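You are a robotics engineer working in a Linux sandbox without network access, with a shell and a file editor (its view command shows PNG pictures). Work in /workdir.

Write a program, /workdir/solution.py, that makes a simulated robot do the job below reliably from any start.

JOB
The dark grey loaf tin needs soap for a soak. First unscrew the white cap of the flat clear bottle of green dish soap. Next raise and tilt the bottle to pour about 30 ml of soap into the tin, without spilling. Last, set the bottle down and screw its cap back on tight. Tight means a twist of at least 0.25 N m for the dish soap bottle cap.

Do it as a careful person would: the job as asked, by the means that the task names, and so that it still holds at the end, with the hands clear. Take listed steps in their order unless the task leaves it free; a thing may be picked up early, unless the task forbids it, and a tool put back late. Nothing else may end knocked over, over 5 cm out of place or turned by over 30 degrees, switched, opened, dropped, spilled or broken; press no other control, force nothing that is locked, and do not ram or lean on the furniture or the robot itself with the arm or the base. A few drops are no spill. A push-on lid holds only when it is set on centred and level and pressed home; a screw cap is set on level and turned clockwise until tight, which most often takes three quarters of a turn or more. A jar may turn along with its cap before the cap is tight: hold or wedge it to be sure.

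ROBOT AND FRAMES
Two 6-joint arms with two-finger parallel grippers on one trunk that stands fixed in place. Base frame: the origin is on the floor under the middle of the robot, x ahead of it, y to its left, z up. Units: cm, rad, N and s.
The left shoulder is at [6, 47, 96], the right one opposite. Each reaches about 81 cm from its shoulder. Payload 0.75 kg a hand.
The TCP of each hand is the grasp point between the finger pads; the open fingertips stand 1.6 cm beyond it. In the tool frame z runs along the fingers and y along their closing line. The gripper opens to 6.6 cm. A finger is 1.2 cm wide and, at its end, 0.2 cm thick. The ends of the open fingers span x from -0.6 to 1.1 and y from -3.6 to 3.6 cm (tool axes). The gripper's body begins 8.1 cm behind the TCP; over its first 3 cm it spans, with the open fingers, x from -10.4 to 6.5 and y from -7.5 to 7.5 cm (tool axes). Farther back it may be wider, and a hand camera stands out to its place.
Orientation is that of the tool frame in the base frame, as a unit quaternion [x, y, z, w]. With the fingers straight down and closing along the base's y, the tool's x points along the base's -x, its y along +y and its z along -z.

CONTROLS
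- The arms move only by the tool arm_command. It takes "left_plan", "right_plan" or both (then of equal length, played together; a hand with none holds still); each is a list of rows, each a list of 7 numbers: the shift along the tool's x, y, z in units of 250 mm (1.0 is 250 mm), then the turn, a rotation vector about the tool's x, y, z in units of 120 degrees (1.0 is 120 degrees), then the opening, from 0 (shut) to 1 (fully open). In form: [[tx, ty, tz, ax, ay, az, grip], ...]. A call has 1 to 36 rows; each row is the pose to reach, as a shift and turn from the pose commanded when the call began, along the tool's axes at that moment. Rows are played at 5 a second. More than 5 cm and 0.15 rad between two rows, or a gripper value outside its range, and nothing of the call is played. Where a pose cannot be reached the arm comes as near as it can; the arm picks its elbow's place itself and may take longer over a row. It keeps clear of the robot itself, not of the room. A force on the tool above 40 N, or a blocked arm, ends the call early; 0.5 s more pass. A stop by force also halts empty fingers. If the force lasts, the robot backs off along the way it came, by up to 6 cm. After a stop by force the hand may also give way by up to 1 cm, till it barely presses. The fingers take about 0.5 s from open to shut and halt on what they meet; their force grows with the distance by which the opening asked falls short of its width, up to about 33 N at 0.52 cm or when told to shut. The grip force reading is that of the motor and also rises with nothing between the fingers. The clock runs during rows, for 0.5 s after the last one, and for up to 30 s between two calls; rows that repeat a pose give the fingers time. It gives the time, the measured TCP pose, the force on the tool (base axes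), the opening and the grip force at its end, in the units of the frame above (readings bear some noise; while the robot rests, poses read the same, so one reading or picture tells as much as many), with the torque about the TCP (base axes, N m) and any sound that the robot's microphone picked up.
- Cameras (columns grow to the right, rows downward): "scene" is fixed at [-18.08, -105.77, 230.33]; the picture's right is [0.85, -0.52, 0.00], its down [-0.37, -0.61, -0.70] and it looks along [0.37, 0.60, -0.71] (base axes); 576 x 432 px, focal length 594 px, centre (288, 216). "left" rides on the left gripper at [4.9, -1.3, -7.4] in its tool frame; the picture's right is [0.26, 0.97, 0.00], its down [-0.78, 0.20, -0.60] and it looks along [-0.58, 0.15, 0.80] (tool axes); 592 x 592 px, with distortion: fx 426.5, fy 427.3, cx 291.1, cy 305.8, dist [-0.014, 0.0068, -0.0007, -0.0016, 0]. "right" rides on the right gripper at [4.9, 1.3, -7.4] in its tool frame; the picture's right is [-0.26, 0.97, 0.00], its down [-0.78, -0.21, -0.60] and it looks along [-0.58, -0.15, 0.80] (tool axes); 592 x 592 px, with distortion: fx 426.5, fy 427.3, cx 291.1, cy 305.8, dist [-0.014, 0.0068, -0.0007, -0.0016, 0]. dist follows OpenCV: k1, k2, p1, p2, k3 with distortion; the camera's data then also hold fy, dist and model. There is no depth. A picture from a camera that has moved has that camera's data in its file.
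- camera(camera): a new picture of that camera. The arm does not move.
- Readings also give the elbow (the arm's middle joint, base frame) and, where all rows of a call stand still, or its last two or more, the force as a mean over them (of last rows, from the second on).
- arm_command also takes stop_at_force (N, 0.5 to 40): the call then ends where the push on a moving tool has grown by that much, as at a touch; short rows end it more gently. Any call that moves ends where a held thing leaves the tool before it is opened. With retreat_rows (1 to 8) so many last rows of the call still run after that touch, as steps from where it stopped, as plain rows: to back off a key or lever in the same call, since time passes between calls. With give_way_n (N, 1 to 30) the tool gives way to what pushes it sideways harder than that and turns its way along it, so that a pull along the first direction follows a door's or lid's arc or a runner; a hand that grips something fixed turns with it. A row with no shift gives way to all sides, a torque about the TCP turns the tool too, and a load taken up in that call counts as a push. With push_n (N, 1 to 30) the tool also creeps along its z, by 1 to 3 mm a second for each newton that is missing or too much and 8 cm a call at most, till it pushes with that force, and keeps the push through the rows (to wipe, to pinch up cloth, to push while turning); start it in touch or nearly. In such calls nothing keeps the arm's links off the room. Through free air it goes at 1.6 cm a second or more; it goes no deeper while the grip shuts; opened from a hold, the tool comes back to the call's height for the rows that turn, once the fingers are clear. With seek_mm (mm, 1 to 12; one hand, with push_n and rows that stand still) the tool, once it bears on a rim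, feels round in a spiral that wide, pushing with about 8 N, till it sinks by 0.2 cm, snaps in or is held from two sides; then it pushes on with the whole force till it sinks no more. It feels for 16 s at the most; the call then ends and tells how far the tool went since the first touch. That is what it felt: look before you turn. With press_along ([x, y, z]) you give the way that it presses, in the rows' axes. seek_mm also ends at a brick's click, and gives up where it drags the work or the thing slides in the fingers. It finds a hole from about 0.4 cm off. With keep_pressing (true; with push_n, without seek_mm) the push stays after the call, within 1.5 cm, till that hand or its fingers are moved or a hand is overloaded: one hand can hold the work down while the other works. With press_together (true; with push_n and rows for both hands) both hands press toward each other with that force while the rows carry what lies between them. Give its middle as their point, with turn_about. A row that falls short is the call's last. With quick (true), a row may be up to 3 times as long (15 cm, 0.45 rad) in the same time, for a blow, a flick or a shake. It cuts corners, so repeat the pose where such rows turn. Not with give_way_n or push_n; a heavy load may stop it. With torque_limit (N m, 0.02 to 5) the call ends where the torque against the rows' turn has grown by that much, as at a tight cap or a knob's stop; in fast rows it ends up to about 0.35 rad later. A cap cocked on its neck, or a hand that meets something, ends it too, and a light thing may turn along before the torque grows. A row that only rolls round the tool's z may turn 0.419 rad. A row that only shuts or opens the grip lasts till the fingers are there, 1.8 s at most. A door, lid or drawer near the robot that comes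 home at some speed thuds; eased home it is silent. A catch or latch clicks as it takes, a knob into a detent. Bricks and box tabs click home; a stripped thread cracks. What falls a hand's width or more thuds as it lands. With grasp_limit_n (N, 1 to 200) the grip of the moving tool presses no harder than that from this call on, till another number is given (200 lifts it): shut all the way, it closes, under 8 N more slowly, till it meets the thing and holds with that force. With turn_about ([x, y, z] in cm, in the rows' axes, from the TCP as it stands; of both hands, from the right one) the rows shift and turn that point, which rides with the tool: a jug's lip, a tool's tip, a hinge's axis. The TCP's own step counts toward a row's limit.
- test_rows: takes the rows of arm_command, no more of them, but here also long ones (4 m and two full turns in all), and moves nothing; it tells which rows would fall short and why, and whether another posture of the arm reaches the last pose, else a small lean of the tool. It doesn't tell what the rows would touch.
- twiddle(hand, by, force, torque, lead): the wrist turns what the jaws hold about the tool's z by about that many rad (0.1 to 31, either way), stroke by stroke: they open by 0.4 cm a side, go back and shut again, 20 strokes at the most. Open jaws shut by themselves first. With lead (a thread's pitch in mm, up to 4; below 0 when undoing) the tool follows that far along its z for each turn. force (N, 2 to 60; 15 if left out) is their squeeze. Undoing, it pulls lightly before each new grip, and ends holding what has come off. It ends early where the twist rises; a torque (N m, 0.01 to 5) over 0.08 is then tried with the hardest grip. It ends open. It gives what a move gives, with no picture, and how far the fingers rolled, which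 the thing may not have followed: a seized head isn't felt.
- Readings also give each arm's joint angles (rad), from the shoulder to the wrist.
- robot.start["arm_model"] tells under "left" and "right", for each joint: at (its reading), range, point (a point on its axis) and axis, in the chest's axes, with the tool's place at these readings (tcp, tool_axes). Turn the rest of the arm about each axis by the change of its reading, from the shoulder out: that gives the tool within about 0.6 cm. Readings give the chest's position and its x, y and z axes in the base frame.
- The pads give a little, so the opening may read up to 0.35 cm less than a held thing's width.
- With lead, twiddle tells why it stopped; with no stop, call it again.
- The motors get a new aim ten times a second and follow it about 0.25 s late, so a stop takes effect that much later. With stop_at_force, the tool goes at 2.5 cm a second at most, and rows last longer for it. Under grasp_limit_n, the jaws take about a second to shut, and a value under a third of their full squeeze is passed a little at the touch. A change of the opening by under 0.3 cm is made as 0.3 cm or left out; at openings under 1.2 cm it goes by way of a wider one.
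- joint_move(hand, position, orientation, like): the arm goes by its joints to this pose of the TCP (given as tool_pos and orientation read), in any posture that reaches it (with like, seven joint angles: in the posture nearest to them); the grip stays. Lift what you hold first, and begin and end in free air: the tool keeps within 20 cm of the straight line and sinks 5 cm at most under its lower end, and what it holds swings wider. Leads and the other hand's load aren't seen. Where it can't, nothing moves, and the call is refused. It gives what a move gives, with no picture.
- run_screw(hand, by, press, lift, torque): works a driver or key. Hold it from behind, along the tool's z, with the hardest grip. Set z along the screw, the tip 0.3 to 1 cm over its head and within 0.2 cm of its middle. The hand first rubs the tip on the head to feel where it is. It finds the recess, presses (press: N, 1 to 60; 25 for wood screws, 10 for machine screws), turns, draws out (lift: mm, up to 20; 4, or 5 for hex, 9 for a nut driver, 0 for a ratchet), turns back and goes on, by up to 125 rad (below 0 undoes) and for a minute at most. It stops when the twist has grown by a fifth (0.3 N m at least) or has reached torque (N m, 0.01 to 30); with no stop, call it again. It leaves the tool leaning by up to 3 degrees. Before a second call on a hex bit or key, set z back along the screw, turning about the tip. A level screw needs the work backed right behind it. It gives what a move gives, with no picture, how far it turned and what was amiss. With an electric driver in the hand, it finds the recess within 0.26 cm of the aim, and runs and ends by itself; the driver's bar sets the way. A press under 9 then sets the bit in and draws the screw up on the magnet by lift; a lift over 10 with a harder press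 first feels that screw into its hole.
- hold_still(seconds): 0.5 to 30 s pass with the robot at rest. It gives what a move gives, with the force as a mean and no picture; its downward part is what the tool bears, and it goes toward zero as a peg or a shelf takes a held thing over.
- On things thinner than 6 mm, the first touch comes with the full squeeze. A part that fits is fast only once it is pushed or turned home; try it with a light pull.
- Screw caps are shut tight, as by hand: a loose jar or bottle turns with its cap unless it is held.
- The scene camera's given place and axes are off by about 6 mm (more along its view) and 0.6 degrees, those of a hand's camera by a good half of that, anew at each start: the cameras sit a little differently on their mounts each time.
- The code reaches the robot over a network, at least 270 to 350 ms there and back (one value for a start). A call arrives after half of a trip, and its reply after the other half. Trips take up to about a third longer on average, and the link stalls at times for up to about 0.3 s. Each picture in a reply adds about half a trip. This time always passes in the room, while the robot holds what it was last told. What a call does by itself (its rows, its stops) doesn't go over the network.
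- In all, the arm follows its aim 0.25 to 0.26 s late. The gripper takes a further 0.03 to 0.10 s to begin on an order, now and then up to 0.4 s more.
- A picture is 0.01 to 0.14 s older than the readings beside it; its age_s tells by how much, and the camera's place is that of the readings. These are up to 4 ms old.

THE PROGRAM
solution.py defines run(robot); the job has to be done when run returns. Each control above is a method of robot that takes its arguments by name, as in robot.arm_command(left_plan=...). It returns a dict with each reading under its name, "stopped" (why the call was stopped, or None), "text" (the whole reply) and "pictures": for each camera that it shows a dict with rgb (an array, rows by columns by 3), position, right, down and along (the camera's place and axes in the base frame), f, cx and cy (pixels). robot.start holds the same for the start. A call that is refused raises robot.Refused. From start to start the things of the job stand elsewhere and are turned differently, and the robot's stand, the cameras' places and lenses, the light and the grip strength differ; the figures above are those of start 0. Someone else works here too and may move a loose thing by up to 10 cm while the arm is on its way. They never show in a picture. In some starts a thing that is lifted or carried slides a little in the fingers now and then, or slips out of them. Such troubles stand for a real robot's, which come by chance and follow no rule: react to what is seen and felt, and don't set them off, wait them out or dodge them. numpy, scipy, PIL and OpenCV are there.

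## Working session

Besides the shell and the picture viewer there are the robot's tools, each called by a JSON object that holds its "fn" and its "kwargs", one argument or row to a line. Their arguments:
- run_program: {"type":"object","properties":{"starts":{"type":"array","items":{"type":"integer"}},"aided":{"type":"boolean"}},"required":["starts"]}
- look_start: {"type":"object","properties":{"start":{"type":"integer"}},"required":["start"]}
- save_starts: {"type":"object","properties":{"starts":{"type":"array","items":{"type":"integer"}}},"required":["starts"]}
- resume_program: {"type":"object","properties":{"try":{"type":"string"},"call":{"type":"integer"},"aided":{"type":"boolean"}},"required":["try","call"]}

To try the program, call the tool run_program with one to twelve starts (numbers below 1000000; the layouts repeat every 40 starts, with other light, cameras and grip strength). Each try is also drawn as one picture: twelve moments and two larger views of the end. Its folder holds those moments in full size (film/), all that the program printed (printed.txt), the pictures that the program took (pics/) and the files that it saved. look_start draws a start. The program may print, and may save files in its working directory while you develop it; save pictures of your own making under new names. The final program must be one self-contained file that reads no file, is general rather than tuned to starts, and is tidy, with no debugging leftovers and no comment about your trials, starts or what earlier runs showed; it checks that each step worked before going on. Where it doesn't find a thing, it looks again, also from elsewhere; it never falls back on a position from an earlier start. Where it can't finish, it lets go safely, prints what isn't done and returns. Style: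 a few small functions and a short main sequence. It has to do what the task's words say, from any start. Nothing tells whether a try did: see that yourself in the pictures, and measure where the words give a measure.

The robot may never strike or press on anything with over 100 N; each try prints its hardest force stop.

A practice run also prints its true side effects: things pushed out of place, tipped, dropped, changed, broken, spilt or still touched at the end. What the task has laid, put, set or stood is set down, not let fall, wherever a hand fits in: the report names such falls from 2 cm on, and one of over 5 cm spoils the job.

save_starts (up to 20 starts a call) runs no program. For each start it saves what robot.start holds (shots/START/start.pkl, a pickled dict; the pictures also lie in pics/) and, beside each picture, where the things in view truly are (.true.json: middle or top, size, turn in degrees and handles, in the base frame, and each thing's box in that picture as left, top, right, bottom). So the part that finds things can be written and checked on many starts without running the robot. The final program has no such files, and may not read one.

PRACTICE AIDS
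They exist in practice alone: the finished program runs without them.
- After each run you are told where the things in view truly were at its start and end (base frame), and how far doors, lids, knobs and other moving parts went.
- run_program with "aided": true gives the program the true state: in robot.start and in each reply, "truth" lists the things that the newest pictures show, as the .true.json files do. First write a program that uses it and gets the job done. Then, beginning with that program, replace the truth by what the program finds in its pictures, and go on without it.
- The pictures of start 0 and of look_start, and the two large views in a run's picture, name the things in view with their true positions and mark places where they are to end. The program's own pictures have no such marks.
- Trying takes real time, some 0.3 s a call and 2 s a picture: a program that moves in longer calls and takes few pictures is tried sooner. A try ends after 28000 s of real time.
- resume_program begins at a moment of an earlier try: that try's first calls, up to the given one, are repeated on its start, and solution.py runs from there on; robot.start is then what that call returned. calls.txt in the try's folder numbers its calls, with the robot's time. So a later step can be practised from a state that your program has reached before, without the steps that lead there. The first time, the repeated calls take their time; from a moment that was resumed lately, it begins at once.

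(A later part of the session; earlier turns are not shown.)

```bash
cd /workdir; cut -c1-175 runs/013_start3/out.txt | sed 's/ F\[[^]]*\]//; s/  */ /g'
```

```text
1 7s l go<overview<find_tin<choose_spot [ 38.16 29.05 130.92] o6.6 q[ 0.52 -0.21 1.11 -0.01 1.47 -2.38] Mz0.04 B[67.7, -16.9, 100.7] y115 t0 
2 10s l go<overview<find_tin<choose_spot [ 37.36 24.76 134.88] o6.6 q[ 0.63 -0.18 1. -0.02 1.4 -2.87] Mz0.1 B[67.7, -16.9, 100.7] y115 t0 
3 PIC0 left overview<find_tin<choose_spot
 FIT TIN 0.84 [59.3 18.16 90.12 -7.2 0.39 0.64] err[ 1. -0.04 0.12] yaw-0
spot [37.25 21.5 90. ] 1.6662362281921403 edge 30.75
4 20s r go<overview<find_bottle<fetch [ 37.84 -23.65 136.62] o6.6 q[ 0.64 -0.18 1.01 -0.01 1.29 2.88] Mz0.05 B[67.7, -16.9, 100.7] y115 t0 C[67.7, -16.9, 
5 21s r go<overview<find_bottle<fetch [ 37.9 -23.47 136.84] o6.6 q[ 0.64 -0.18 1.01 -0.02 1.28 2.88] Mz0.07 B[67.7, -16.9, 100.7] y115 t0 C[67.7, -16.9, 110
6 PIC1 right overview<find_bottle<fetch
 FIT BOTTLE 0.66 [ 67.82 -17.63 89.48 111.74 2.46 0.33] err[ 0.12 -0.73 -0.52] yaw-3
7 33s r go<close_in<find_bottle<fetch [ 56.98 -22.8 117.26] o6.6 q[ 0.44 0.06 1.79 -0.01 -0.27 2.89] Mz-0.02 B[67.7, -16.9, 100.7] y115 t0 C[67.7, -16.9, 110.8
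8 PIC2 right close_in<find_bottle<fetch
 FIT BOTTLE 0.70 [ 67.41 -18.19 90.09 112.43 4.08 -0.55] err[-0.29 -1.29 0.09] yaw-3
9 40s r go<close_in<find_bottle<fetch [ 62.42 -20.49 114.08] o6.6 q[ 0.44 0.27 1.61 -0.01 -0.31 2.88] Mz0.03 B[67.7, -16.9, 100.7] y115 t0 C[67.7, -16.9, 
10 PIC3 right close_in<find_bottle<fetch
 FIT BOTTLE 0.66 [ 67.67 -18.04 90.19 113.53 4.04 -0.05] err[-0.03 -1.14 0.19] yaw-1
11 54s r go<fetch [ 63.1 -21.13 114.38] o6.6 q[ 0.43 0.29 1.6 0.01 -0.36 0.05] Mz-0.03 B[67.7, -16.9, 100.7] y115 t0 C[67.7, -16.9, 110.8] y115 t0 
12 55s r go<fetch [ 63.67 -20.13 111.26] o6.6 q[ 0.44 0.35 1.61 0.01 -0.42 0.05] Mz-0.04 B[67.7, -16.9, 100.7] y115 t0 C[67.7, -16.9, 110.8] y115 t0 
13 57s r go<fetch [ 67.56 -17.97 110.77] o6.6 q[ 0.44 0.5 1.38 0.01 -0.33 0.05] Mz0.01 B[67.7, -16.9, 100.7] y115 t0 C[67.7, -16.9, 110.8] y115 t0 
14 58s r go<fetch [ 67.62 -17.91 111.06] o6.6 q[ 0.44 0.5 1.38 -0.01 -0.33 0.06] Mz-0.02 B[67.7, -16.9, 100.7] y115 t0 C[67.7, -16.9, 110.8] y115 t0 
15 60s r fingers<fetch [ 67.72 -17.96 111.12] o2.74 q[ 0.44 0.5 1.38 -0. -0.33 0.06] Mz0.01 B[67.8, -17.1, 100.7] y115 t1 C[67.9, -17.3, 110.8] y115 t1
16 61s r go<fetch [ 67.79 -17.98 112.61] o2.73 q[ 0.44 0.48 1.34 0. -0.27 0.05] Mz0.03 B[67.8, -17.2, 102.2] y115 t1 C[68.0, -17.3, 112.3] y115 t1 
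17 64s r glide<fetch [ 61.19 -11.9 112.56] o2.73 q[ 0.56 0.39 1.5 -0.03 -0.33 0.09] Mz-0.02 B[61.1, -11.1, 102.1] y123 t1 C[61.3, -11.3, 112.2] y123 t1 
18 66s r glide<fetch [ 54.54 -5.84 112.8 ] o2.73 q[ 0.7 0.33 1.58 -0.04 -0.37 0.08] Mz-0.01 B[54.4, -5.1, 102.3] y131 t1 C[54.6, -5.2, 112.4] y131 t1 
19 68s r glide<fetch [ 47.97 0.12 112.85] o2.73 q[ 0.84 0.32 1.61 -0.02 -0.38 0.07] Mz-0.04 B[47.8, 0.8, 102.3] y139 t1 C[47.9, 0.8, 112.4] y139 t1 
20 70s r glide<fetch [ 41.6 6.4 112.83] o2.73 q[ 0.98 0.35 1.56 0.01 -0.37 0.04] Mz0.01 B[41.3, 7.1, 102.3] y146 t1 C[41.5, 7.0, 112.4] y146 t1 
21 72s r go<glide<fetch [ 38.4 9.42 112.81] o2.73 q[ 1.05 0.38 1.51 0.01 -0.35 0.04] Mz0.04 B[38.1, 10.1, 102.2] y150 t1 C[38.2, 10.0, 112.3] y150 t1 
22 74s r glide<fetch [ 37.62 17.5 112.82] o2.73 q[ 1.12 0.62 1.11 0.04 -0.18 0.01] Mz0.0 B[37.4, 18.0, 102.2] y154 t1 C[37.4, 18.0, 112.3] y154 t1 
23 76s r go<glide<fetch [ 37.24 21.58 112.89] o2.73 q[ 1.14 0.78 0.81 0.01 -0.04 0.04] Mz-0.01 B[36.9, 22.0, 102.2] y155 t1 C[37.1, 22.1, 112.3] y155 t1
24 77s r lower<fetch [ 37.25 21.56 111.88] o2.73 q[ 1.14 0.79 0.84 0.05 -0.07 0. ] Mz0.01 B[36.9, 22.0, 101.2] y155 t1 C[37.0, 22.1, 111.3] y155 t1 
25 79s r lower<fetch [ 37.12 21.59 111.9 ] o2.73 q[ 1.15 0.78 0.84 -0.02 -0.09 0.07] Mz-0.01 B[36.8, 22.1, 101.2] y156 t1 C[36.9, 22.1, 111.3] y156 t1 
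26 80s r lower<fetch [ 37.22 21.52 111.55] o2.73 q[ 1.14 0.78 0.85 -0.01 -0.1 0.05] Mz-0.01 B[36.9, 22.0, 100.9] y156 t0 C[37.0, 22.0, 111.0] y156 t0 
27 81s r lower<fetch [ 37.31 21.49 111.36] o2.73 q[ 1.14 0.79 0.86 0.02 -0.11 0.03] Mz-0.05 B[37.1, 22.0, 100.7] y155 t0 C[37.1, 22.0, 110.8] y155 t0 
28 83s r lower<fetch [ 37.27 21.52 111.34] o2.73 q[ 1.14 0.79 0.87 0. -0.12 0.04] Mz-0.05 B[37.0, 22.0, 100.7] y155 t0 C[37.1, 22.0, 110.8] y155 t0 
29 84s r lower<fetch [ 37.19 21.53 111.32] o2.72 q[ 1.14 0.79 0.87 -0.03 -0.13 0.07] Mz-0.03 B[37.0, 22.0, 100.7] y155 t0 C[37.0, 22.0, 110.8] y155 t0 
30 86s r fingers<back_off<fetch [ 37.37 21.52 110.5 ] o6.6 q[ 1.14 0.79 0.88 0.02 -0.13 0.03] Mz0.0 B[37.0, 22.0, 100.7] y155 t0 C[37.0, 22.0, 110.8] y155 t0 
31 88s r go<back_off<fetch [ 34.4 15.08 110.14] o6.6 q[ 1.14 0.51 1.39 -0.01 -0.35 0.04] Mz0.0 B[37.0, 22.0, 100.7] y155 t0 C[37.0, 22.0, 110.8] y155 t0 
32 90s r go<square_up [ 31.04 7.78 110.31] o6.6 q[ 1.14 0.27 1.78 -0.02 -0.52 0.04] Mz-0.01 B[37.0, 22.0, 100.7] y155 t0 C[37.0, 22.0, 110.8] y155 t0 
33 98s l go<close_in<over_cap<square_up [ 31.89 27.23 121.39] o6.6 q[ 0.66 -0.17 1.26 -0.02 1.78 0.11] Mz-0.06 B[37.0, 22.0, 100.7] y155 t0 C[37.0, 22.0, 11
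34 103s l go<close_in<over_cap<square_up [ 28.29 29.24 117.63] o6.6 q[ 0.68 -0.17 1.37 -0.01 1.95 1.4 ] Mz0.0 B[37.0, 22.0, 100.7] y155 t0 C[37.0, 22.0, 110
35 PIC4 left close_in<over_cap<square_up
 FIT BOTTLE 0.66 [ 37.55 22.36 89.64 153.43 1.37 -0.27] err[ 0.55 0.36 -0.36] yaw-2
36 111s l go<close_in<over_cap<square_up [ 37.6 22.31 113.63] o6.6 q[ 0.67 0.19 1.07 -0.01 1.88 1.4 ] Mz0.04 B[37.0, 22.0, 100.7] y155 t0 C[37.0, 22.0,
37 PIC5 left close_in<over_cap<square_up
 FIT BOTTLE 0.56 [ 37.19 22.08 89.68 154.88 1.77 -0.8 ] err[ 0.19 0.08 -0.32] yaw-0
38 124s l go<over_cap<square_up [ 37.18 22.52 114.8 ] o6.6 q[ 0.67 0.17 1.04 -0.01 1.9 -1.39] Mz0.1 B[37.0, 22.0, 100.7] y155 t0 C[37.0, 22.0, 110.8] y155 
39 125s l go<over_cap<square_up [ 37.36 22.2 113.86] o6.6 q[ 0.67 0.2 1.05 -0.01 1.9 -1.4 ] Mz0.06 B[37.0, 22.0, 100.7] y155 t0 C[37.0, 22.0, 110.8] y155
40 PIC6 left over_cap<square_up
 FIT BOTTLE 0.61 [ 37.32 22.02 89.78 153.45 0.37 -0.87] err[ 0.32 0.02 -0.22] yaw-2
41 127s l go<grip_cap<square_up [ 37.48 22.17 113.65] o6.6 q[ 0.68 0.2 1.06 -0.03 1.89 -1.39] Mz-0.08 B[37.0, 22.0, 100.7] y155 t0 C[37.0, 22.0, 110.8] 
42 129s l go<grip_cap<square_up [ 37.23 22.15 111.26] o6.6 q[ 0.69 0.17 1.18 -0.04 1.8 -1.38] Mz-0.02 B[37.0, 22.0, 100.7] y155 t0 C[37.0, 22.0, 110.8] 
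43 130s l go<grip_cap<square_up [ 37.41 22.3 111.33] o6.6 q[ 0.68 0.17 1.18 -0.04 1.8 -1.38] Mz0.03 B[37.0, 22.0, 100.7] y155 t0 C[37.0, 22.0, 110.8] y155
44 131s l go<grip_cap<square_up [ 37.36 22.22 111.44] o6.6 q[ 0.69 0.16 1.18 -0.04 1.8 -1.39] Mz0.07 B[37.0, 22.0, 100.7] y155 t0 C[37.0, 22.0, 110.8] y155
45 133s l go<grip_cap<square_up [ 37.42 22.18 111.62] o6.6 q[ 0.69 0.16 1.18 -0.04 1.8 -1.39] Mz0.02 B[37.0, 22.0, 100.7] y155 t0 C[37.0, 22.0, 110.8] y155
46 135s l fingers<grip_cap<square_up [ 37.39 22.15 111.69] o2.89 q[ 0.69 0.16 1.17 -0.04 1.8 -1.39] Mz0.01 B[37.1, 22.0, 100.7] y155 t0 C[37.1, 22.0, 110.8
47 138s l roll<square_up [ 37.34 22.16 111.81] o2.89 q[ 0.69 0.16 1.17 -0.04 1.8 -2.93] Mz0.09 B[37.1, 22.5, 100.8] y67 t1 C[37.0, 22.3, 111.0] y67 t1 
48 139s l fingers<square_up [ 37.32 22.13 111.83] o6.59 q[ 0.69 0.16 1.17 -0.03 1.8 -2.93] Mz0.0 B[37.3, 22.7, 100.7] y67 t0 C[37.3, 22.7, 110.8] y67 t0 
49 141s l go<square_up [ 37.27 22.25 114.63] o6.59 q[ 0.69 0.18 1.04 -0.04 1.9 -2.93] Mz-0.03 B[37.3, 22.7, 100.7] y67 t0 C[37.3, 22.7, 110.8] y67 t0 
50 148s l go<close_in<over_cap<square_up [ 30.97 27.55 117.16] o6.59 q[ 0.68 -0.08 1.28 -0.02 1.93 0.01] Mz0.02 B[37.3, 22.7, 100.7] y67 t0 C[37.3, 22.7,
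51 153s l go<close_in<over_cap<square_up [ 27.6 29.99 117.57] o6.59 q[ 0.67 -0.21 1.41 -0.01 1.94 1.4 ] Mz0.0 B[37.3, 22.7, 100.7] y67 t0 C[37.3, 22.7, 110
52 PIC7 left close_in<over_cap<square_up
 FIT BOTTLE 0.65 [38.12 22.39 89.63 64.47 3.29 0.17] err[ 0.82 -0.31 -0.37] yaw-3
53 161s l go<close_in<over_cap<square_up [ 38.31 22.54 113.8 ] o6.59 q[ 0.65 0.21 1.03 -0.01 1.9 1.4 ] Mz-0.02 B[37.3, 22.7, 100.7] y67 t0 C[37.3, 22.7
54 PIC8 left close_in<over_cap<square_up
 FIT BOTTLE 0.60 [37.46 22.67 89.73 66.66 2.01 -0.97] err[ 0.16 -0.03 -0.27] yaw-0
55 174s l go<over_cap<square_up [ 37.84 22.54 113.57] o6.59 q[ 0.66 0.2 1.06 -0.01 1.89 -1.39] Mz0.08 B[37.3, 22.7, 100.7] y67 t0 C[37.3, 22.7, 110.8] y67 
56 PIC9 left over_cap<square_up
 FIT BOTTLE 0.57 [37.61 22.65 89.8 66.06 -0.05 -0.66] err[ 0.31 -0.05 -0.2 ] yaw-1
57 177s l go<square_up [ 26.36 31.39 118.67] o6.59 q[ 0.67 -0.26 1.42 -0.02 1.98 -1.38] Mz-0.03 B[37.3, 22.7, 100.7] y67 t0 C[37.3, 22.7, 110.8] y67 t0 
58 186s r go<close_in<find_bottle<hold_bottle [ 32.35 11.77 117.88] o6.6 q[ 1.15 0.31 1.43 0.02 -0.18 2.84] Mz0.01 B[37.3, 22.7, 100.7] y67 t0 C[37.3, 2
59 PIC10 right close_in<find_bottle<hold_bottle
 FIT BOTTLE 0.77 [37.62 21.32 90.54 64.53 3.64 1.89] err[ 0.32 -1.38 0.54] yaw-2
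60 193s r go<close_in<find_bottle<hold_bottle [ 35.15 16.5 114.66] o6.6 q[ 1.14 0.53 1.19 0.01 -0.15 2.86] Mz-0.06 B[37.3, 22.7, 100.7] y67 t0 C[37.3, 
61 PIC11 right close_in<find_bottle<hold_bottle
 FIT BOTTLE 0.72 [37.86 21.7 90.58 63.69 3.31 2.29] err[ 0.56 -1. 0.58] yaw-3
62 206s r go<hold_bottle [ 34.52 14.55 114.3 ] o6.6 q[ 1.15 0.46 1.33 0.18 -0.26 -0.1 ] Mz0.08 B[37.3, 22.7, 100.7] y67 t0 C[37.3, 22.7, 110.8] y67 t0 
63 208s r go<hold_bottle [ 34.37 14.6 114.33] o6.6 q[ 1.15 0.46 1.33 0.17 -0.25 -0.11] Mz-0.01 B[37.3, 22.7, 100.7] y67 t0 C[37.3, 22.7, 110.8] y67 t0 
64 210s r go<hold_bottle [ 34.8 15.5 100.73] o6.6 q[ 1.15 0.67 1.45 0.06 -0.59 -0.01] Mz0.01 B[37.3, 22.7, 100.7] y67 t0 C[37.3, 22.7, 110.8] y67 t0 
65 212s r go<hold_bottle [ 38.1 21.56 100.4 ] o6.6 q[ 1.14 0.91 0.99 0.08 -0.36 -0.04] Mz-0.06 B[37.3, 22.7, 100.7] y67 t0 C[37.3, 22.7, 110.8] y67 t0 
66 214s r go<hold_bottle [ 38.13 21.66 100.78] o6.6 q[ 1.14 0.92 0.98 0.08 -0.36 -0.03] Mz0.05 B[37.3, 22.7, 100.7] y67 t0 C[37.3, 22.7, 110.8] y67 t0 
67 215s r go<hold_bottle [ 37.75 21.74 100.48] o6.6 q[ 1.15 0.92 0.99 0.09 -0.37 -0.04] Mz-0.06 B[37.3, 22.7, 100.7] y67 t0 C[37.3, 22.7, 110.8] y67 t0 
68 217s r fingers<hold_bottle [ 37.7 21.73 100.5 ] o3.93 q[ 1.15 0.92 0.99 0.1 -0.38 -0.05] Mz0.07 B[37.6, 22.5, 100.7] y66 t1 C[37.8, 22.4, 110.8] y66 t1
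69 221s l go<close_in<over_cap<unscrew [ 28.18 30.04 117.58] o6.59 q[ 0.66 -0.2 1.4 -0.01 1.94 0. ] Mz-0.02 B[37.6, 22.5, 100.7] y66 t1 C[37.8, 22.4, 
70 PIC12 left close_in<over_cap<unscrew
 FIT BOTTLE 0.53 [38. 22.77 89.63 66.66 1.13 -0.95] err[ 0.2 0.37 -0.37] yaw1
71 229s l go<close_in<over_cap<unscrew [ 38.06 23.07 113.68] o6.59 q[ 0.65 0.2 1.05 -0.01 1.9 0. ] Mz-0.01 B[37.5, 22.5, 100.8] y66 t1 C[37.7, 22.4, 
72 PIC13 left close_in<over_cap<unscrew
 FIT BOTTLE 0.55 [38.08 22.36 89.72 67.25 1.58 -0.32] err[ 0.38 -0.04 -0.38] yaw1
73 242s l go<over_cap<unscrew [ 38.24 22.72 113.93] o6.59 q[ 0.65 0.22 1.02 -0.01 1.92 -2.79] Mz0.06 B[37.5, 22.5, 101.1] y66 t1 C[37.6, 22.3, 111.2] y66 t1
74 PIC14 left over_cap<unscrew
 FIT BOTTLE 0.52 [37.95 22.16 90.26 61.32 1.67 1.48] err[ 0.35 -0.14 -0.14] yaw-5
75 245s l go<grip_cap<unscrew [ 38.08 22.53 114.13] o6.59 q[ 0.66 0.23 0.99 -0.03 1.94 -2.79] Mz-0.05 B[37.5, 22.5, 101.2] y66 t1 C[37.6, 22.3, 111.3] y6
76 246s l go<grip_cap<unscrew [ 38.47 22.11 111.28] o6.59 q[ 0.67 0.23 1.1 -0.03 1.85 -2.79] Mz0.01 B[37.5, 22.5, 101.2] y66 t1 C[37.6, 22.3, 111.3] y66
77 248s l go<grip_cap<unscrew [ 38.09 22.5 111.87] o6.59 q[ 0.67 0.2 1.12 -0.03 1.84 -2.79] Mz0.01 B[37.5, 22.5, 101.2] y66 t1 C[37.6, 22.3, 111.3] y66
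78 249s l go<grip_cap<unscrew [ 38.21 22.44 111.8 ] o6.59 q[ 0.67 0.2 1.11 -0.03 1.85 -2.79] Mz-0.01 B[37.5, 22.5, 101.2] y66 t1 C[37.6, 22.3, 111.4] y6
79 250s l go<grip_cap<unscrew [ 38.26 22.39 111.83] o6.59 q[ 0.67 0.21 1.1 -0.03 1.85 -2.79] Mz-0.03 B[37.5, 22.5, 101.3] y66 t1 C[37.6, 22.3, 111.4] y6
80 252s l fingers<grip_cap<unscrew [ 38.25 22.39 111.86] o2.85 q[ 0.67 0.21 1.1 -0.03 1.85 -2.79] Mz0.0 B[37.5, 22.5, 101.3] y66 t1 C[37.7, 22.6, 111.4]
81 255s l roll<unscrew [ 37.98 22.18 111.94] o2.83 q[ 0.67 0.21 1.09 -0.02 1.87 0. ] Mz-0.04 B[38.0, 22.2, 101.2] y65 t2 C[38.2, 22.0, 111.5] y-135 t2 
82 257s l fingers<unscrew [ 37.94 22.19 111.96] o5.24 q[ 0.67 0.21 1.09 -0.02 1.87 0.01] Mz0.03 B[37.6, 22.4, 101.2] y66 t1 C[37.7, 22.2, 111.5] y-134 t1 
83 260s l roll<unscrew [ 38.35 22.31 111.74] o5.24 q[ 0.67 0.22 1.09 -0.03 1.86 -2.77] Mz0.04 B[37.6, 22.4, 101.2] y66 t1 C[37.7, 22.2, 111.5] y-134 t1 
84 262s l fingers<unscrew [ 38.34 22.29 111.71] o2.87 q[ 0.67 0.22 1.09 -0.02 1.86 -2.79] Mz0.02 B[37.6, 22.4, 101.2] y66 t1 C[37.8, 22.5, 111.5] y-134 t1 
85 265s l roll<unscrew [ 38.07 22.16 111.78] o2.87 q[ 0.67 0.22 1.09 -0.02 1.87 0.13] Mz-0.07 B[38.0, 22.2, 101.1] y65 t2 C[38.3, 22.0, 111.6] y32 t2 
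86 268s l roll<unscrew [ 38.15 22.33 111.89] o2.87 q[ 0.67 0.22 1.09 -0.03 1.87 2.8 ] Mz-0.02 B[37.5, 22.5, 101.2] y66 t2 C[37.8, 22.8, 111.7] y-174 t2 
87 270s l go<unscrew [ 38.39 22.39 114.88] o2.87 q[ 0.67 0.26 0.92 -0.03 1.99 2.8 ] Mz0.03 B[37.5, 22.5, 101.3] y66 t3 C[38.0, 22.8, 114.7] y-174 t2 
88 272s l fingers<unscrew [ 38.4 22.39 114.9 ] o2.87 q[ 0.67 0.26 0.92 -0.03 1.99 2.8 ] Mz0.01 B[37.5, 22.5, 101.3] y66 t3 C[38.0, 22.9, 114.7] y-174 t
89 280s l go<pour [ 31.9 27.59 119.06] o2.87 q[ 0.66 0. 1.12 -0.03 2.05 0. ] Mz0.08 B[37.5, 22.5, 101.4] y66 t2 C[32.1, 27.4, 118.8] y26 t2 
90 285s l go<watch_tin<pour [ 54.01 25.81 113.43] o2.87 q[0.32 0.44 0.76 0.26 1.62 1.61] Mz-0.02 B[37.4, 22.5, 101.5] y66 t2 C[54.2, 26.2, 113.2] y135 t24 
91 PIC15 left watch_tin<pour
 FIT TIN 0.76 [58.83 18.03 89.6 -6.86 1.69 0.58] err[ 0.53 -0.17 -0.4 ] yaw0
pour point [-3.5 -0.5 0. ] 0.977978260586617
92 288s r go<pour [ 37.84 21.77 101.31] o3.93 q[ 1.15 0.9 0.98 0.11 -0.32 -0.06] Mz0.02 B[37.8, 22.6, 101.5] y65 t4 C[54.2, 26.3, 113.3] y135 t24 
93 289s r go<pour [ 37.76 21.75 102.67] o3.93 q[ 1.15 0.88 0.97 0.1 -0.32 -0.05] Mz0.01 B[37.7, 22.6, 102.9] y66 t3 C[54.2, 26.3, 113.3] y135 t24 
94 291s r go<pour [ 37.93 21.81 108.25] o3.93 q[ 1.15 0.83 0.88 0.2 -0.18 -0.15] Mz-0.07 B[37.9, 22.7, 108.5] y65 t3 C[54.3, 26.3, 113.3] y135 t25 
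95 294s r go<hold_high<pour [ 33.23 12.75 118.93] o3.93 q[ 1.14 0.37 1.14 -0.01 0.31 -0.01] Mz-0.01 B[33.4, 13.7, 119.0] y66 t19 C[54.3, 26.3, 113.3] y135 t
96 299s r go<pour [ 60.62 6.96 110.61] o3.93 q[ 0.89 1. 0.44 -1.26 0.46 1.3 ] Mz0.14 B[61.1, 7.3, 111.3] y26 t5 C[54.3, 26.3, 113.3] y135 t25 
97 302s r go<pour [ 60.51 7.1 110.48] o3.93 q[ 0.89 0.99 0.46 -1.29 0.45 0.47] Mz-0.32 B[60.7, 8.1, 110.9] y24 t48 C[54.4, 26.3, 113.3] y135 t25 
98 304s r go<pour [ 60.59 6.89 108.07] o3.93 q[ 0.89 0.97 0.58 -1.52 0.44 0.27] Mz-0.16 B[60.7, 8.0, 108.3] y22 t74 C[54.4, 26.3, 113.3] y135 t25 
99 PIC16 left floor_colour<pour
100 306s r roll<pour [ 60.59 6.87 108.02] o3.93 q[ 0.89 0.97 0.59 -1.52 0.44 0.22] Mz-0.14 B[60.7, 8.0, 108.2] y22 t77 C[54.4, 26.3, 113.2] y135 t25 
101 309s r pour [ 60.58 6.84 108.11] o3.93 q[ 0.89 0.97 0.59 -1.52 0.44 0.22] Mz-0.1 B[60.7, 8.0, 108.3] y22 t77 C[54.4, 26.3, 113.2] y135 t25 
102 PIC17 left floor_colour<pour
disc (8, 0, (0, 0))
tilt 78.5 soap 0.0
103 311s r roll<pour [ 60.57 6.81 107.89] o3.93 q[ 0.89 0.97 0.6 -1.54 0.44 0.2 ] Mz0.06 B[60.7, 8.0, 108.0] y22 t79 C[54.4, 26.3, 113.2] y135 t25 
104 315s r pour [ 60.57 6.79 108.04] o3.93 q[ 0.89 0.97 0.6 -1.54 0.44 0.2 ] Mz0.06 B[60.7, 7.9, 108.1] y22 t79 C[54.4, 26.3, 113.2] y135 t25 
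105 PIC18 left floor_colour<pour
disc (8, 0, (0, 0))
tilt 81.0 soap 0.0
106 317s r roll<pour [ 60.57 6.78 108.1 ] o3.93 q[ 0.89 0.96 0.6 -1.52 0.44 0.14] Mz-0.12 B[60.7, 7.9, 108.2] y22 t82 C[54.4, 26.3, 113.2] y135 t25 
107 320s r pour [ 60.54 6.78 108.35] o3.93 q[ 0.89 0.96 0.59 -1.52 0.44 0.14] Mz-0.02 B[60.7, 7.9, 108.4] y22 t82 C[54.4, 26.3, 113.1] y135 t25 
108 PIC19 left floor_colour<pour
disc (8, 0, (0, 0))
tilt 83.5 soap 0.0
109 322s r roll<pour [ 60.56 6.76 108.46] o3.93 q[ 0.89 0.96 0.59 -1.52 0.44 0.09] Mz-0.11 B[60.7, 7.9, 108.5] y22 t84 C[54.4, 26.3, 113.1] y135 t25 
110 325s r pour [ 60.56 6.72 108.6 ] o3.93 q[ 0.89 0.96 0.59 -1.53 0.44 0.09] Mz-0.05 B[60.7, 7.9, 108.7] y22 t84 C[54.5, 26.3, 113.1] y135 t25 
111 PIC20 left floor_colour<pour
disc (8, 0, (0, 0))
tilt 86.0 soap 0.0
112 327s r roll<pour [ 60.54 6.7 108.73] o3.93 q[ 0.89 0.96 0.59 -1.54 0.44 0.06] Mz-0.01 B[60.7, 7.9, 108.8] y22 t86 C[54.5, 26.3, 113.1] y135 t25 
113 330s r pour [ 60.53 6.68 108.94] o3.93 q[ 0.89 0.96 0.59 -1.54 0.44 0.06] Mz0.01 B[60.7, 7.8, 109.0] y22 t86 C[54.5, 26.3, 113.1] y135 t25 
114 PIC21 left floor_colour<pour
disc (8, 0, (0, 0))
tilt 88.5 soap 0.0
115 332s r roll<pour [ 60.55 6.69 108.73] o3.93 q[ 0.89 0.96 0.6 -1.53 0.44 0.02] Mz-0.02 B[60.7, 7.8, 108.7] y22 t89 C[54.5, 26.3, 113.1] y135 t25 
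116 336s r pour [ 60.54 6.68 108.77] o3.93 q[ 0.89 0.96 0.6 -1.53 0.44 0.02] Mz0.01 B[60.7, 7.8, 108.8] y22 t89 C[54.5, 26.3, 113.0] y135 t25 
117 PIC22 left floor_colour<pour
disc (8, 0, (0, 0))
tilt 91.0 soap 0.0
118 338s r roll<pour [ 60.51 6.66 108.83] o3.93 q[ 0.89 0.96 0.6 -1.53 0.44 -0.03] Mz0.03 B[60.6, 7.8, 108.8] y22 t91 C[54.5, 26.3, 113.0] y135 t25 
119 341s r pour [ 60.5 6.67 108.99] o3.93 q[ 0.89 0.95 0.6 -1.53 0.44 -0.03] Mz0.02 B[60.6, 7.8, 108.9] y22 t91 C[54.5, 26.3, 113.0] y135 t25 
120 PIC23 left floor_colour<pour
disc (8, 0, (0, 0))
tilt 93.5 soap 0.0
121 343s r roll<pour [ 60.48 6.66 109.06] o3.93 q[ 0.89 0.95 0.6 -1.54 0.44 -0.07] Mz0.04 B[60.6, 7.8, 109.0] y21 t94 C[54.5, 26.3, 113.0] y135 t25 
122 346s r pour [ 60.49 6.65 109.17] o3.93 q[ 0.89 0.95 0.6 -1.54 0.44 -0.07] Mz0.04 B[60.6, 7.8, 109.1] y21 t94 C[54.5, 26.3, 113.0] y135 t25 
123 PIC24 left floor_colour<pour
disc (8, 0, (0, 0))
tilt 96.0 soap 0.0
124 348s r roll<pour [ 60.48 6.64 109.23] o3.93 q[ 0.89 0.95 0.6 -1.54 0.44 -0.11] Mz0.01 B[60.6, 7.8, 109.1] y21 t96 C[54.5, 26.3, 113.0] y135 t25 
125 352s r pour [ 60.47 6.63 109.27] o3.93 q[ 0.89 0.95 0.6 -1.54 0.44 -0.11] Mz-0.03 B[60.6, 7.8, 109.2] y21 t96 C[54.5, 26.3, 113.0] y135 t25 
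126 PIC25 left floor_colour<pour
disc (np.float64(359.9999999999995), np.float64(2.2360679774997907), (np.float64(-1.7999999999999998), np.float64(0.0)))
tilt 98.5 soap 4.788
127 354s r roll<pour [ 60.44 6.62 109.38] o3.93 q[ 0.89 0.95 0.6 -1.54 0.44 -0.16] Mz-0.01 B[60.6, 7.8, 109.2] y21 t99 C[54.5, 26.3, 113.0] y135 t25 
128 357s r pour [ 60.45 6.63 109.53] o3.91 q[ 0.89 0.95 0.59 -1.54 0.44 -0.16] Mz0.01 B[60.6, 7.8, 109.4] y21 t99 C[54.5, 26.3, 112.9] y135 t25 
129 PIC26 left floor_colour<pour
disc (np.float64(2024.4000000000083), np.float64(5.531726674375734), (np.float64(-2.1999999999999993), np.float64(0.40000000000000036)))
tilt 101.0 soap 26.028000000000002
130 359s r roll<pour [ 60.43 6.63 109.57] o3.91 q[ 0.89 0.95 0.59 -1.54 0.44 -0.17] Mz0.07 B[60.6, 7.8, 109.4] y21 t99 C[54.5, 26.3, 112.9] y135 t25 
131 362s r pour [ 60.42 6.62 109.66] o3.91 q[ 0.89 0.95 0.59 -1.54 0.44 -0.17] Mz0.06 B[60.6, 7.8, 109.5] y21 t99 C[54.5, 26.3, 112.9] y135 t25 
132 PIC27 left floor_colour<pour
disc (np.float64(2706.000000000012), np.float64(6.999999999999999), (np.float64(-2.1999999999999993), np.float64(0.0)))
tilt 101.5 soap 34.956
133 365s r roll<pour [ 60.41 6.62 109.64] o3.91 q[ 0.89 0.95 0.59 -1.52 0.44 0.25] Mz0.17 B[60.6, 7.7, 109.8] y22 t74 C[54.5, 26.3, 112.9] y135 t25 
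134 368s r pour [ 60.41 6.6 109.78] o3.91 q[ 0.89 0.95 0.59 -1.52 0.44 0.26] Mz0.1 B[60.6, 7.7, 110.0] y22 t74 C[54.5, 26.3, 112.9] y135 t25 
135 PIC28 left floor_colour<pour
disc (np.float64(2709.2000000000116), np.float64(6.999999999999999), (np.float64(-2.1999999999999993), np.float64(0.0)))
poured 34.956
136 370s r go<pour [ 60.37 6.87 110.68] o3.91 q[ 0.89 0.97 0.49 -1.31 0.46 0.47] Mz0.29 B[60.6, 7.8, 111.1] y23 t49 C[54.5, 26.3, 112.9] y135 t25 
137 374s r go<pour [ 60.59 6.87 110.99] o3.86 q[ 0.89 0.99 0.45 -1.28 0.46 1.31] Mz-0.12 B[61.1, 7.3, 111.0] y26 t4 C[54.5, 26.3, 112.9] y135 t25 
138 378s r go<hold_high<set_down [ 33.21 12.67 118.16] o3.86 q[ 1.15 0.37 1.15 -0.03 0.32 0.02] Mz-0.02 B[33.3, 13.5, 117.7] y65 t20 C[54.5, 26.3, 112.9] y
139 381s r go<set_down [ 37.9 21.49 108.41] o3.86 q[ 1.15 0.81 0.9 0.2 -0.18 -0.15] Mz0.07 B[37.8, 22.4, 108.0] y65 t3 C[54.5, 26.3, 112.9] y135 t25 
140 383s r go<set_down [ 38.04 21.59 103.35] o3.86 q[ 1.14 0.87 0.97 0.12 -0.3 -0.07] Mz0.02 B[38.0, 22.4, 103.0] y65 t3 C[54.5, 26.3, 112.9] y135 t25 
141 384s r lower<set_down [ 38.01 21.59 103.36] o3.86 q[ 1.14 0.87 0.97 0.1 -0.31 -0.06] Mz0.04 B[37.9, 22.4, 103.0] y65 t2 C[54.5, 26.3, 112.9] y135 t2
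142 386s r lower<set_down [ 38.03 21.63 103.35] o3.86 q[ 1.14 0.88 0.96 0.1 -0.31 -0.05] Mz0.03 B[38.0, 22.5, 103.0] y65 t2 C[54.5, 26.3, 112.9] y135 t25 
143 387s r lower<set_down [ 38.03 21.65 102.76] o3.86 q[ 1.14 0.89 0.97 0.09 -0.33 -0.04] Mz-0.07 B[37.9, 22.5, 102.4] y65 t2 C[54.5, 26.3, 112.9] y135 t25 
144 388s r lower<set_down [ 38.12 21.66 102.12] o3.86 q[ 1.14 0.9 0.97 0.1 -0.33 -0.05] Mz0.03 B[38.1, 22.5, 101.8] y65 t2 C[54.5, 26.3, 112.9] y135 t25 
145 389s r lower<set_down [ 38.08 21.64 101.81] o3.86 q[ 1.14 0.9 0.97 0.09 -0.34 -0.04] Mz0.03 B[38.0, 22.5, 101.4] y65 t2 C[54.5, 26.3, 112.9] y135 t25 
146 391s r lower<set_down [ 38.1 21.61 101.48] o3.86 q[ 1.14 0.9 0.98 0.09 -0.35 -0.04] Mz0.11 B[38.0, 22.4, 101.1] y65 t2 C[54.5, 26.3, 112.9] y135 t25 
147 392s r lower<set_down [ 38.07 21.62 101.18] o3.86 q[ 1.14 0.91 0.98 0.09 -0.35 -0.04] Mz0.04 B[38.0, 22.5, 100.8] y65 t2 C[54.5, 26.3, 112.9] y135 t25 
148 393s r lower<set_down [ 38.06 21.61 101.14] o3.86 q[ 1.14 0.91 0.98 0.09 -0.36 -0.04] Mz0.03 B[38.0, 22.4, 100.8] y65 t2 C[54.5, 26.3, 112.9] y135 t25 
149 394s r lower<set_down [ 38.15 21.57 101.1 ] o3.86 q[ 1.14 0.91 0.98 0.09 -0.37 -0.03] Mz0.1 B[38.1, 22.4, 100.7] y65 t1 C[54.5, 26.3, 112.9] y135 t25
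150 396s r fingers<set_down [ 38.16 21.59 100.71] o6.57 q[ 1.14 0.92 0.98 0.1 -0.37 -0.04] Mz0.0 B[38.0, 22.1, 100.7] y64 t0 C[54.5, 26.3, 112.9] y135 t25 
151 397s r go<set_down [ 38.13 21.6 100.49] o6.57 q[ 1.14 0.92 0.98 0.09 -0.36 -0.04] Mz0.02 B[38.0, 22.1, 100.7] y64 t0 C[54.5, 26.3, 112.9] y135 t25 
152 399s r fingers<set_down [ 38.13 21.62 100.54] o3.9 q[ 1.14 0.92 0.98 0.09 -0.36 -0.04] Mz0.05 B[37.9, 22.2, 100.7] y65 t0 C[54.5, 26.3, 112.9] y135 t25 
153 403s l go<screw_on [ 32.17 27.26 118.7 ] o2.85 q[ 0.66 0. 1.13 -0.02 2.03 2.78] Mz-0.02 B[37.9, 22.2, 100.8] y65 t0 C[31.8, 27.8, 118.5] y-175 t1 
154 405s l go<screw_on [ 35.88 24.33 114.75] o2.85 q[ 0.66 0.12 1.13 -0.03 1.92 2.79] Mz-0.03 B[37.9, 22.2, 100.9] y65 t0 C[35.5, 24.8, 114.5] y-175 t1 
155 PIC29 left screw_on
 FIT CAP 0.85 [35.6 24.68 93.4 0. -0.2 -1.57] err[ 0.1 -0.12 -0.3 ] yaw-5
 FIT OPEN 0.46 [38.08 22.06 89.88 66.17 2.87 1.26] err[ 0.18 -0.14 -0.32] yaw1
goal [ 38.36 21.71 111.23] seat [ 38.25 22.39 111.86]
156 408s l go<screw_on [ 38.46 21.81 114.22] o2.85 q[ 0.68 0.27 0.93 -0.03 1.97 2.79] Mz-0.04 B[37.9, 22.2, 101.0] y65 t0 C[38.1, 22.3, 114.0] y-175 t1 
157 409s l go<screw_on [ 38.46 21.76 113.21] o2.85 q[ 0.68 0.25 1. -0.03 1.92 2.8 ] Mz0.0 B[37.9, 22.2, 101.0] y65 t1 C[38.1, 22.3, 113.0] y-175 t1 
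158 410s l go<screw_on [ 38.38 21.85 113.15] o2.85 q[ 0.67 0.24 1.01 -0.03 1.91 2.81] Mz0.0 B[37.8, 22.2, 101.0] y65 t1 C[38.0, 22.4, 113.0] y-174 t1 
159 412s l go<screw_on [ 38.44 21.96 113.16] o2.85 q[ 0.67 0.24 1.01 -0.02 1.91 2.8 ] Mz0.08 B[37.8, 22.2, 101.0] y65 t0 C[38.0, 22.5, 113.0] y-174 t1 
160 413s l go<screw_on [ 38.48 21.94 113.17] o2.85 q[ 0.67 0.24 1. -0.02 1.92 2.8 ] Mz0.0 B[37.8, 22.2, 101.0] y65 t0 C[38.1, 22.4, 113.0] y-174 t1 
161 414s l lower<screw_on [ 38.34 21.89 113.12] o2.85 q[ 0.67 0.23 1.02 -0.03 1.9 2.81] Mz0.04 B[37.7, 22.2, 100.9] y65 t1 C[37.9, 22.4, 112.9] y-174 t
162 415s l lower<screw_on [ 38.33 21.88 112.88] o2.85 q[ 0.67 0.23 1.03 -0.02 1.89 2.81] Mz0.05 B[37.7, 22.2, 100.7] y65 t1 C[37.9, 22.4, 112.7] y-174 t1 
163 417s l lower<screw_on [ 38.32 21.88 112.88] o2.85 q[ 0.67 0.22 1.05 -0.02 1.88 2.81] Mz0.02 B[37.7, 22.2, 100.7] y65 t1 C[37.9, 22.4, 112.7] y-174 t1 
164 424s l roll<screw_on [ 37.15 20.76 113.07] o2.85 q[ 0.7 0.21 1.06 0.01 1.87 -0.13] Mz0.14 B[38.3, 22.0, 100.8] y65 t4 C[37.3, 20.4, 112.9] y16 t1 
165 429s l roll<screw_on [ 38.62 22.61 112.97] o2.85 q[ 0.66 0.21 1.07 -0.04 1.86 -2.79] Mz0.15 B[38.8, 21.7, 100.8] y65 t5 C[37.9, 22.8, 112.8] y-134 t2 
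turned 5.5920000000000005 None
166 430s l fingers<screw_on [ 38.69 22.74 113.03] o5.13 q[ 0.66 0.21 1.07 -0.04 1.86 -2.8 ] Mz0.13 B[38.8, 21.6, 100.9] y66 t7 C[43.6, 31.8, 91.6] y-81 t143
167 433s l roll<screw_on [ 38.24 21.49 111.86] o5.23 q[ 0.68 0.23 1.07 -0.02 1.86 -0.02] Mz-0.2 B[38.2, 22.3, 101.0] y62 t12 C[43.4, 35.3, 90.9] y-3 t180 
168 435s l fingers<screw_on [ 38.45 21.72 111.72] o0.75 q[ 0.67 0.23 1.07 -0.02 1.86 0.01] Mz0.22 B[37.9, 22.2, 100.9] y64 t5 C[43.4, 35.3, 90.9] y-3 t180 
169 437s l roll<screw_on [ 38.04 21.4 111.59] o0.73 q[ 0.68 0.23 1.07 -0.01 1.87 -0.65] Mz-0.44 B[38.2, 22.0, 100.8] y63 t3 C[43.4, 35.3, 90.9] y-3 t180
turned 6.245000000000001 stopped in row 6 (left hand): the torque grew by the amount asked; the commanded pose is now the measured one
170 439s l fingers<screw_on [ 37.54 20.82 111.71] o5.17 q[ 0.69 0.23 1.07 0. 1.87 -0.62] Mz-0.19 B[39.0, 21.7, 100.9] y62 t7 C[43.4, 35.3, 90.9] y-3 t180
171 440s l fingers<let_go [ 37.43 20.71 111.75] o6.47 q[ 0.69 0.23 1.07 0.01 1.87 -0.62] Mz-0.06 B[39.3, 21.6, 100.9] y62 t8 C[43.4, 35.3, 90.9] y-3 t180 
172 442s l go<let_go [ 37.56 20.78 115.16] o6.57 q[ 0.69 0.28 0.88 0. 2. -0.59] Mz-0.08 B[38.4, 22.0, 101.0] y62 t7 C[43.4, 35.3, 90.9] y-3 t180 
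173 444s l go<let_go [ 27.9 28.32 119.22] o6.57 q[ 0.71 -0.13 1.26 -0.01 2.03 -0.54] Mz-0.06 B[38.4, 22.0, 100.9] y62 t7 C[43.4, 35.3, 90.9] y-3 t180 
174 445s r fingers<back_off<let_go [ 38.47 21.4 100.77] o6.6 q[ 1.14 0.91 0.98 0.1 -0.35 -0.02] Mz0.01 B[37.3, 21.7, 100.7] y62 t1 C[43.4, 35.3, 90.9] y-3
175 448s r go<back_off<let_go [35.64 15.22 99.4 ] o6.6 q[ 1.14 0.69 1.45 0.07 -0.57 0.02] Mz-0.05 B[37.2, 21.5, 100.7] y62 t0 C[43.4, 35.3, 90.9] y-3 t180 
176 450s r go<let_go [ 32.02 7.97 103.93] o6.6 q[ 1.14 0.39 1.83 0.07 -0.66 0.02] Mz0.07 B[37.2, 21.5, 100.7] y62 t0 C[43.4, 35.3, 90.9] y-3 t180 
```

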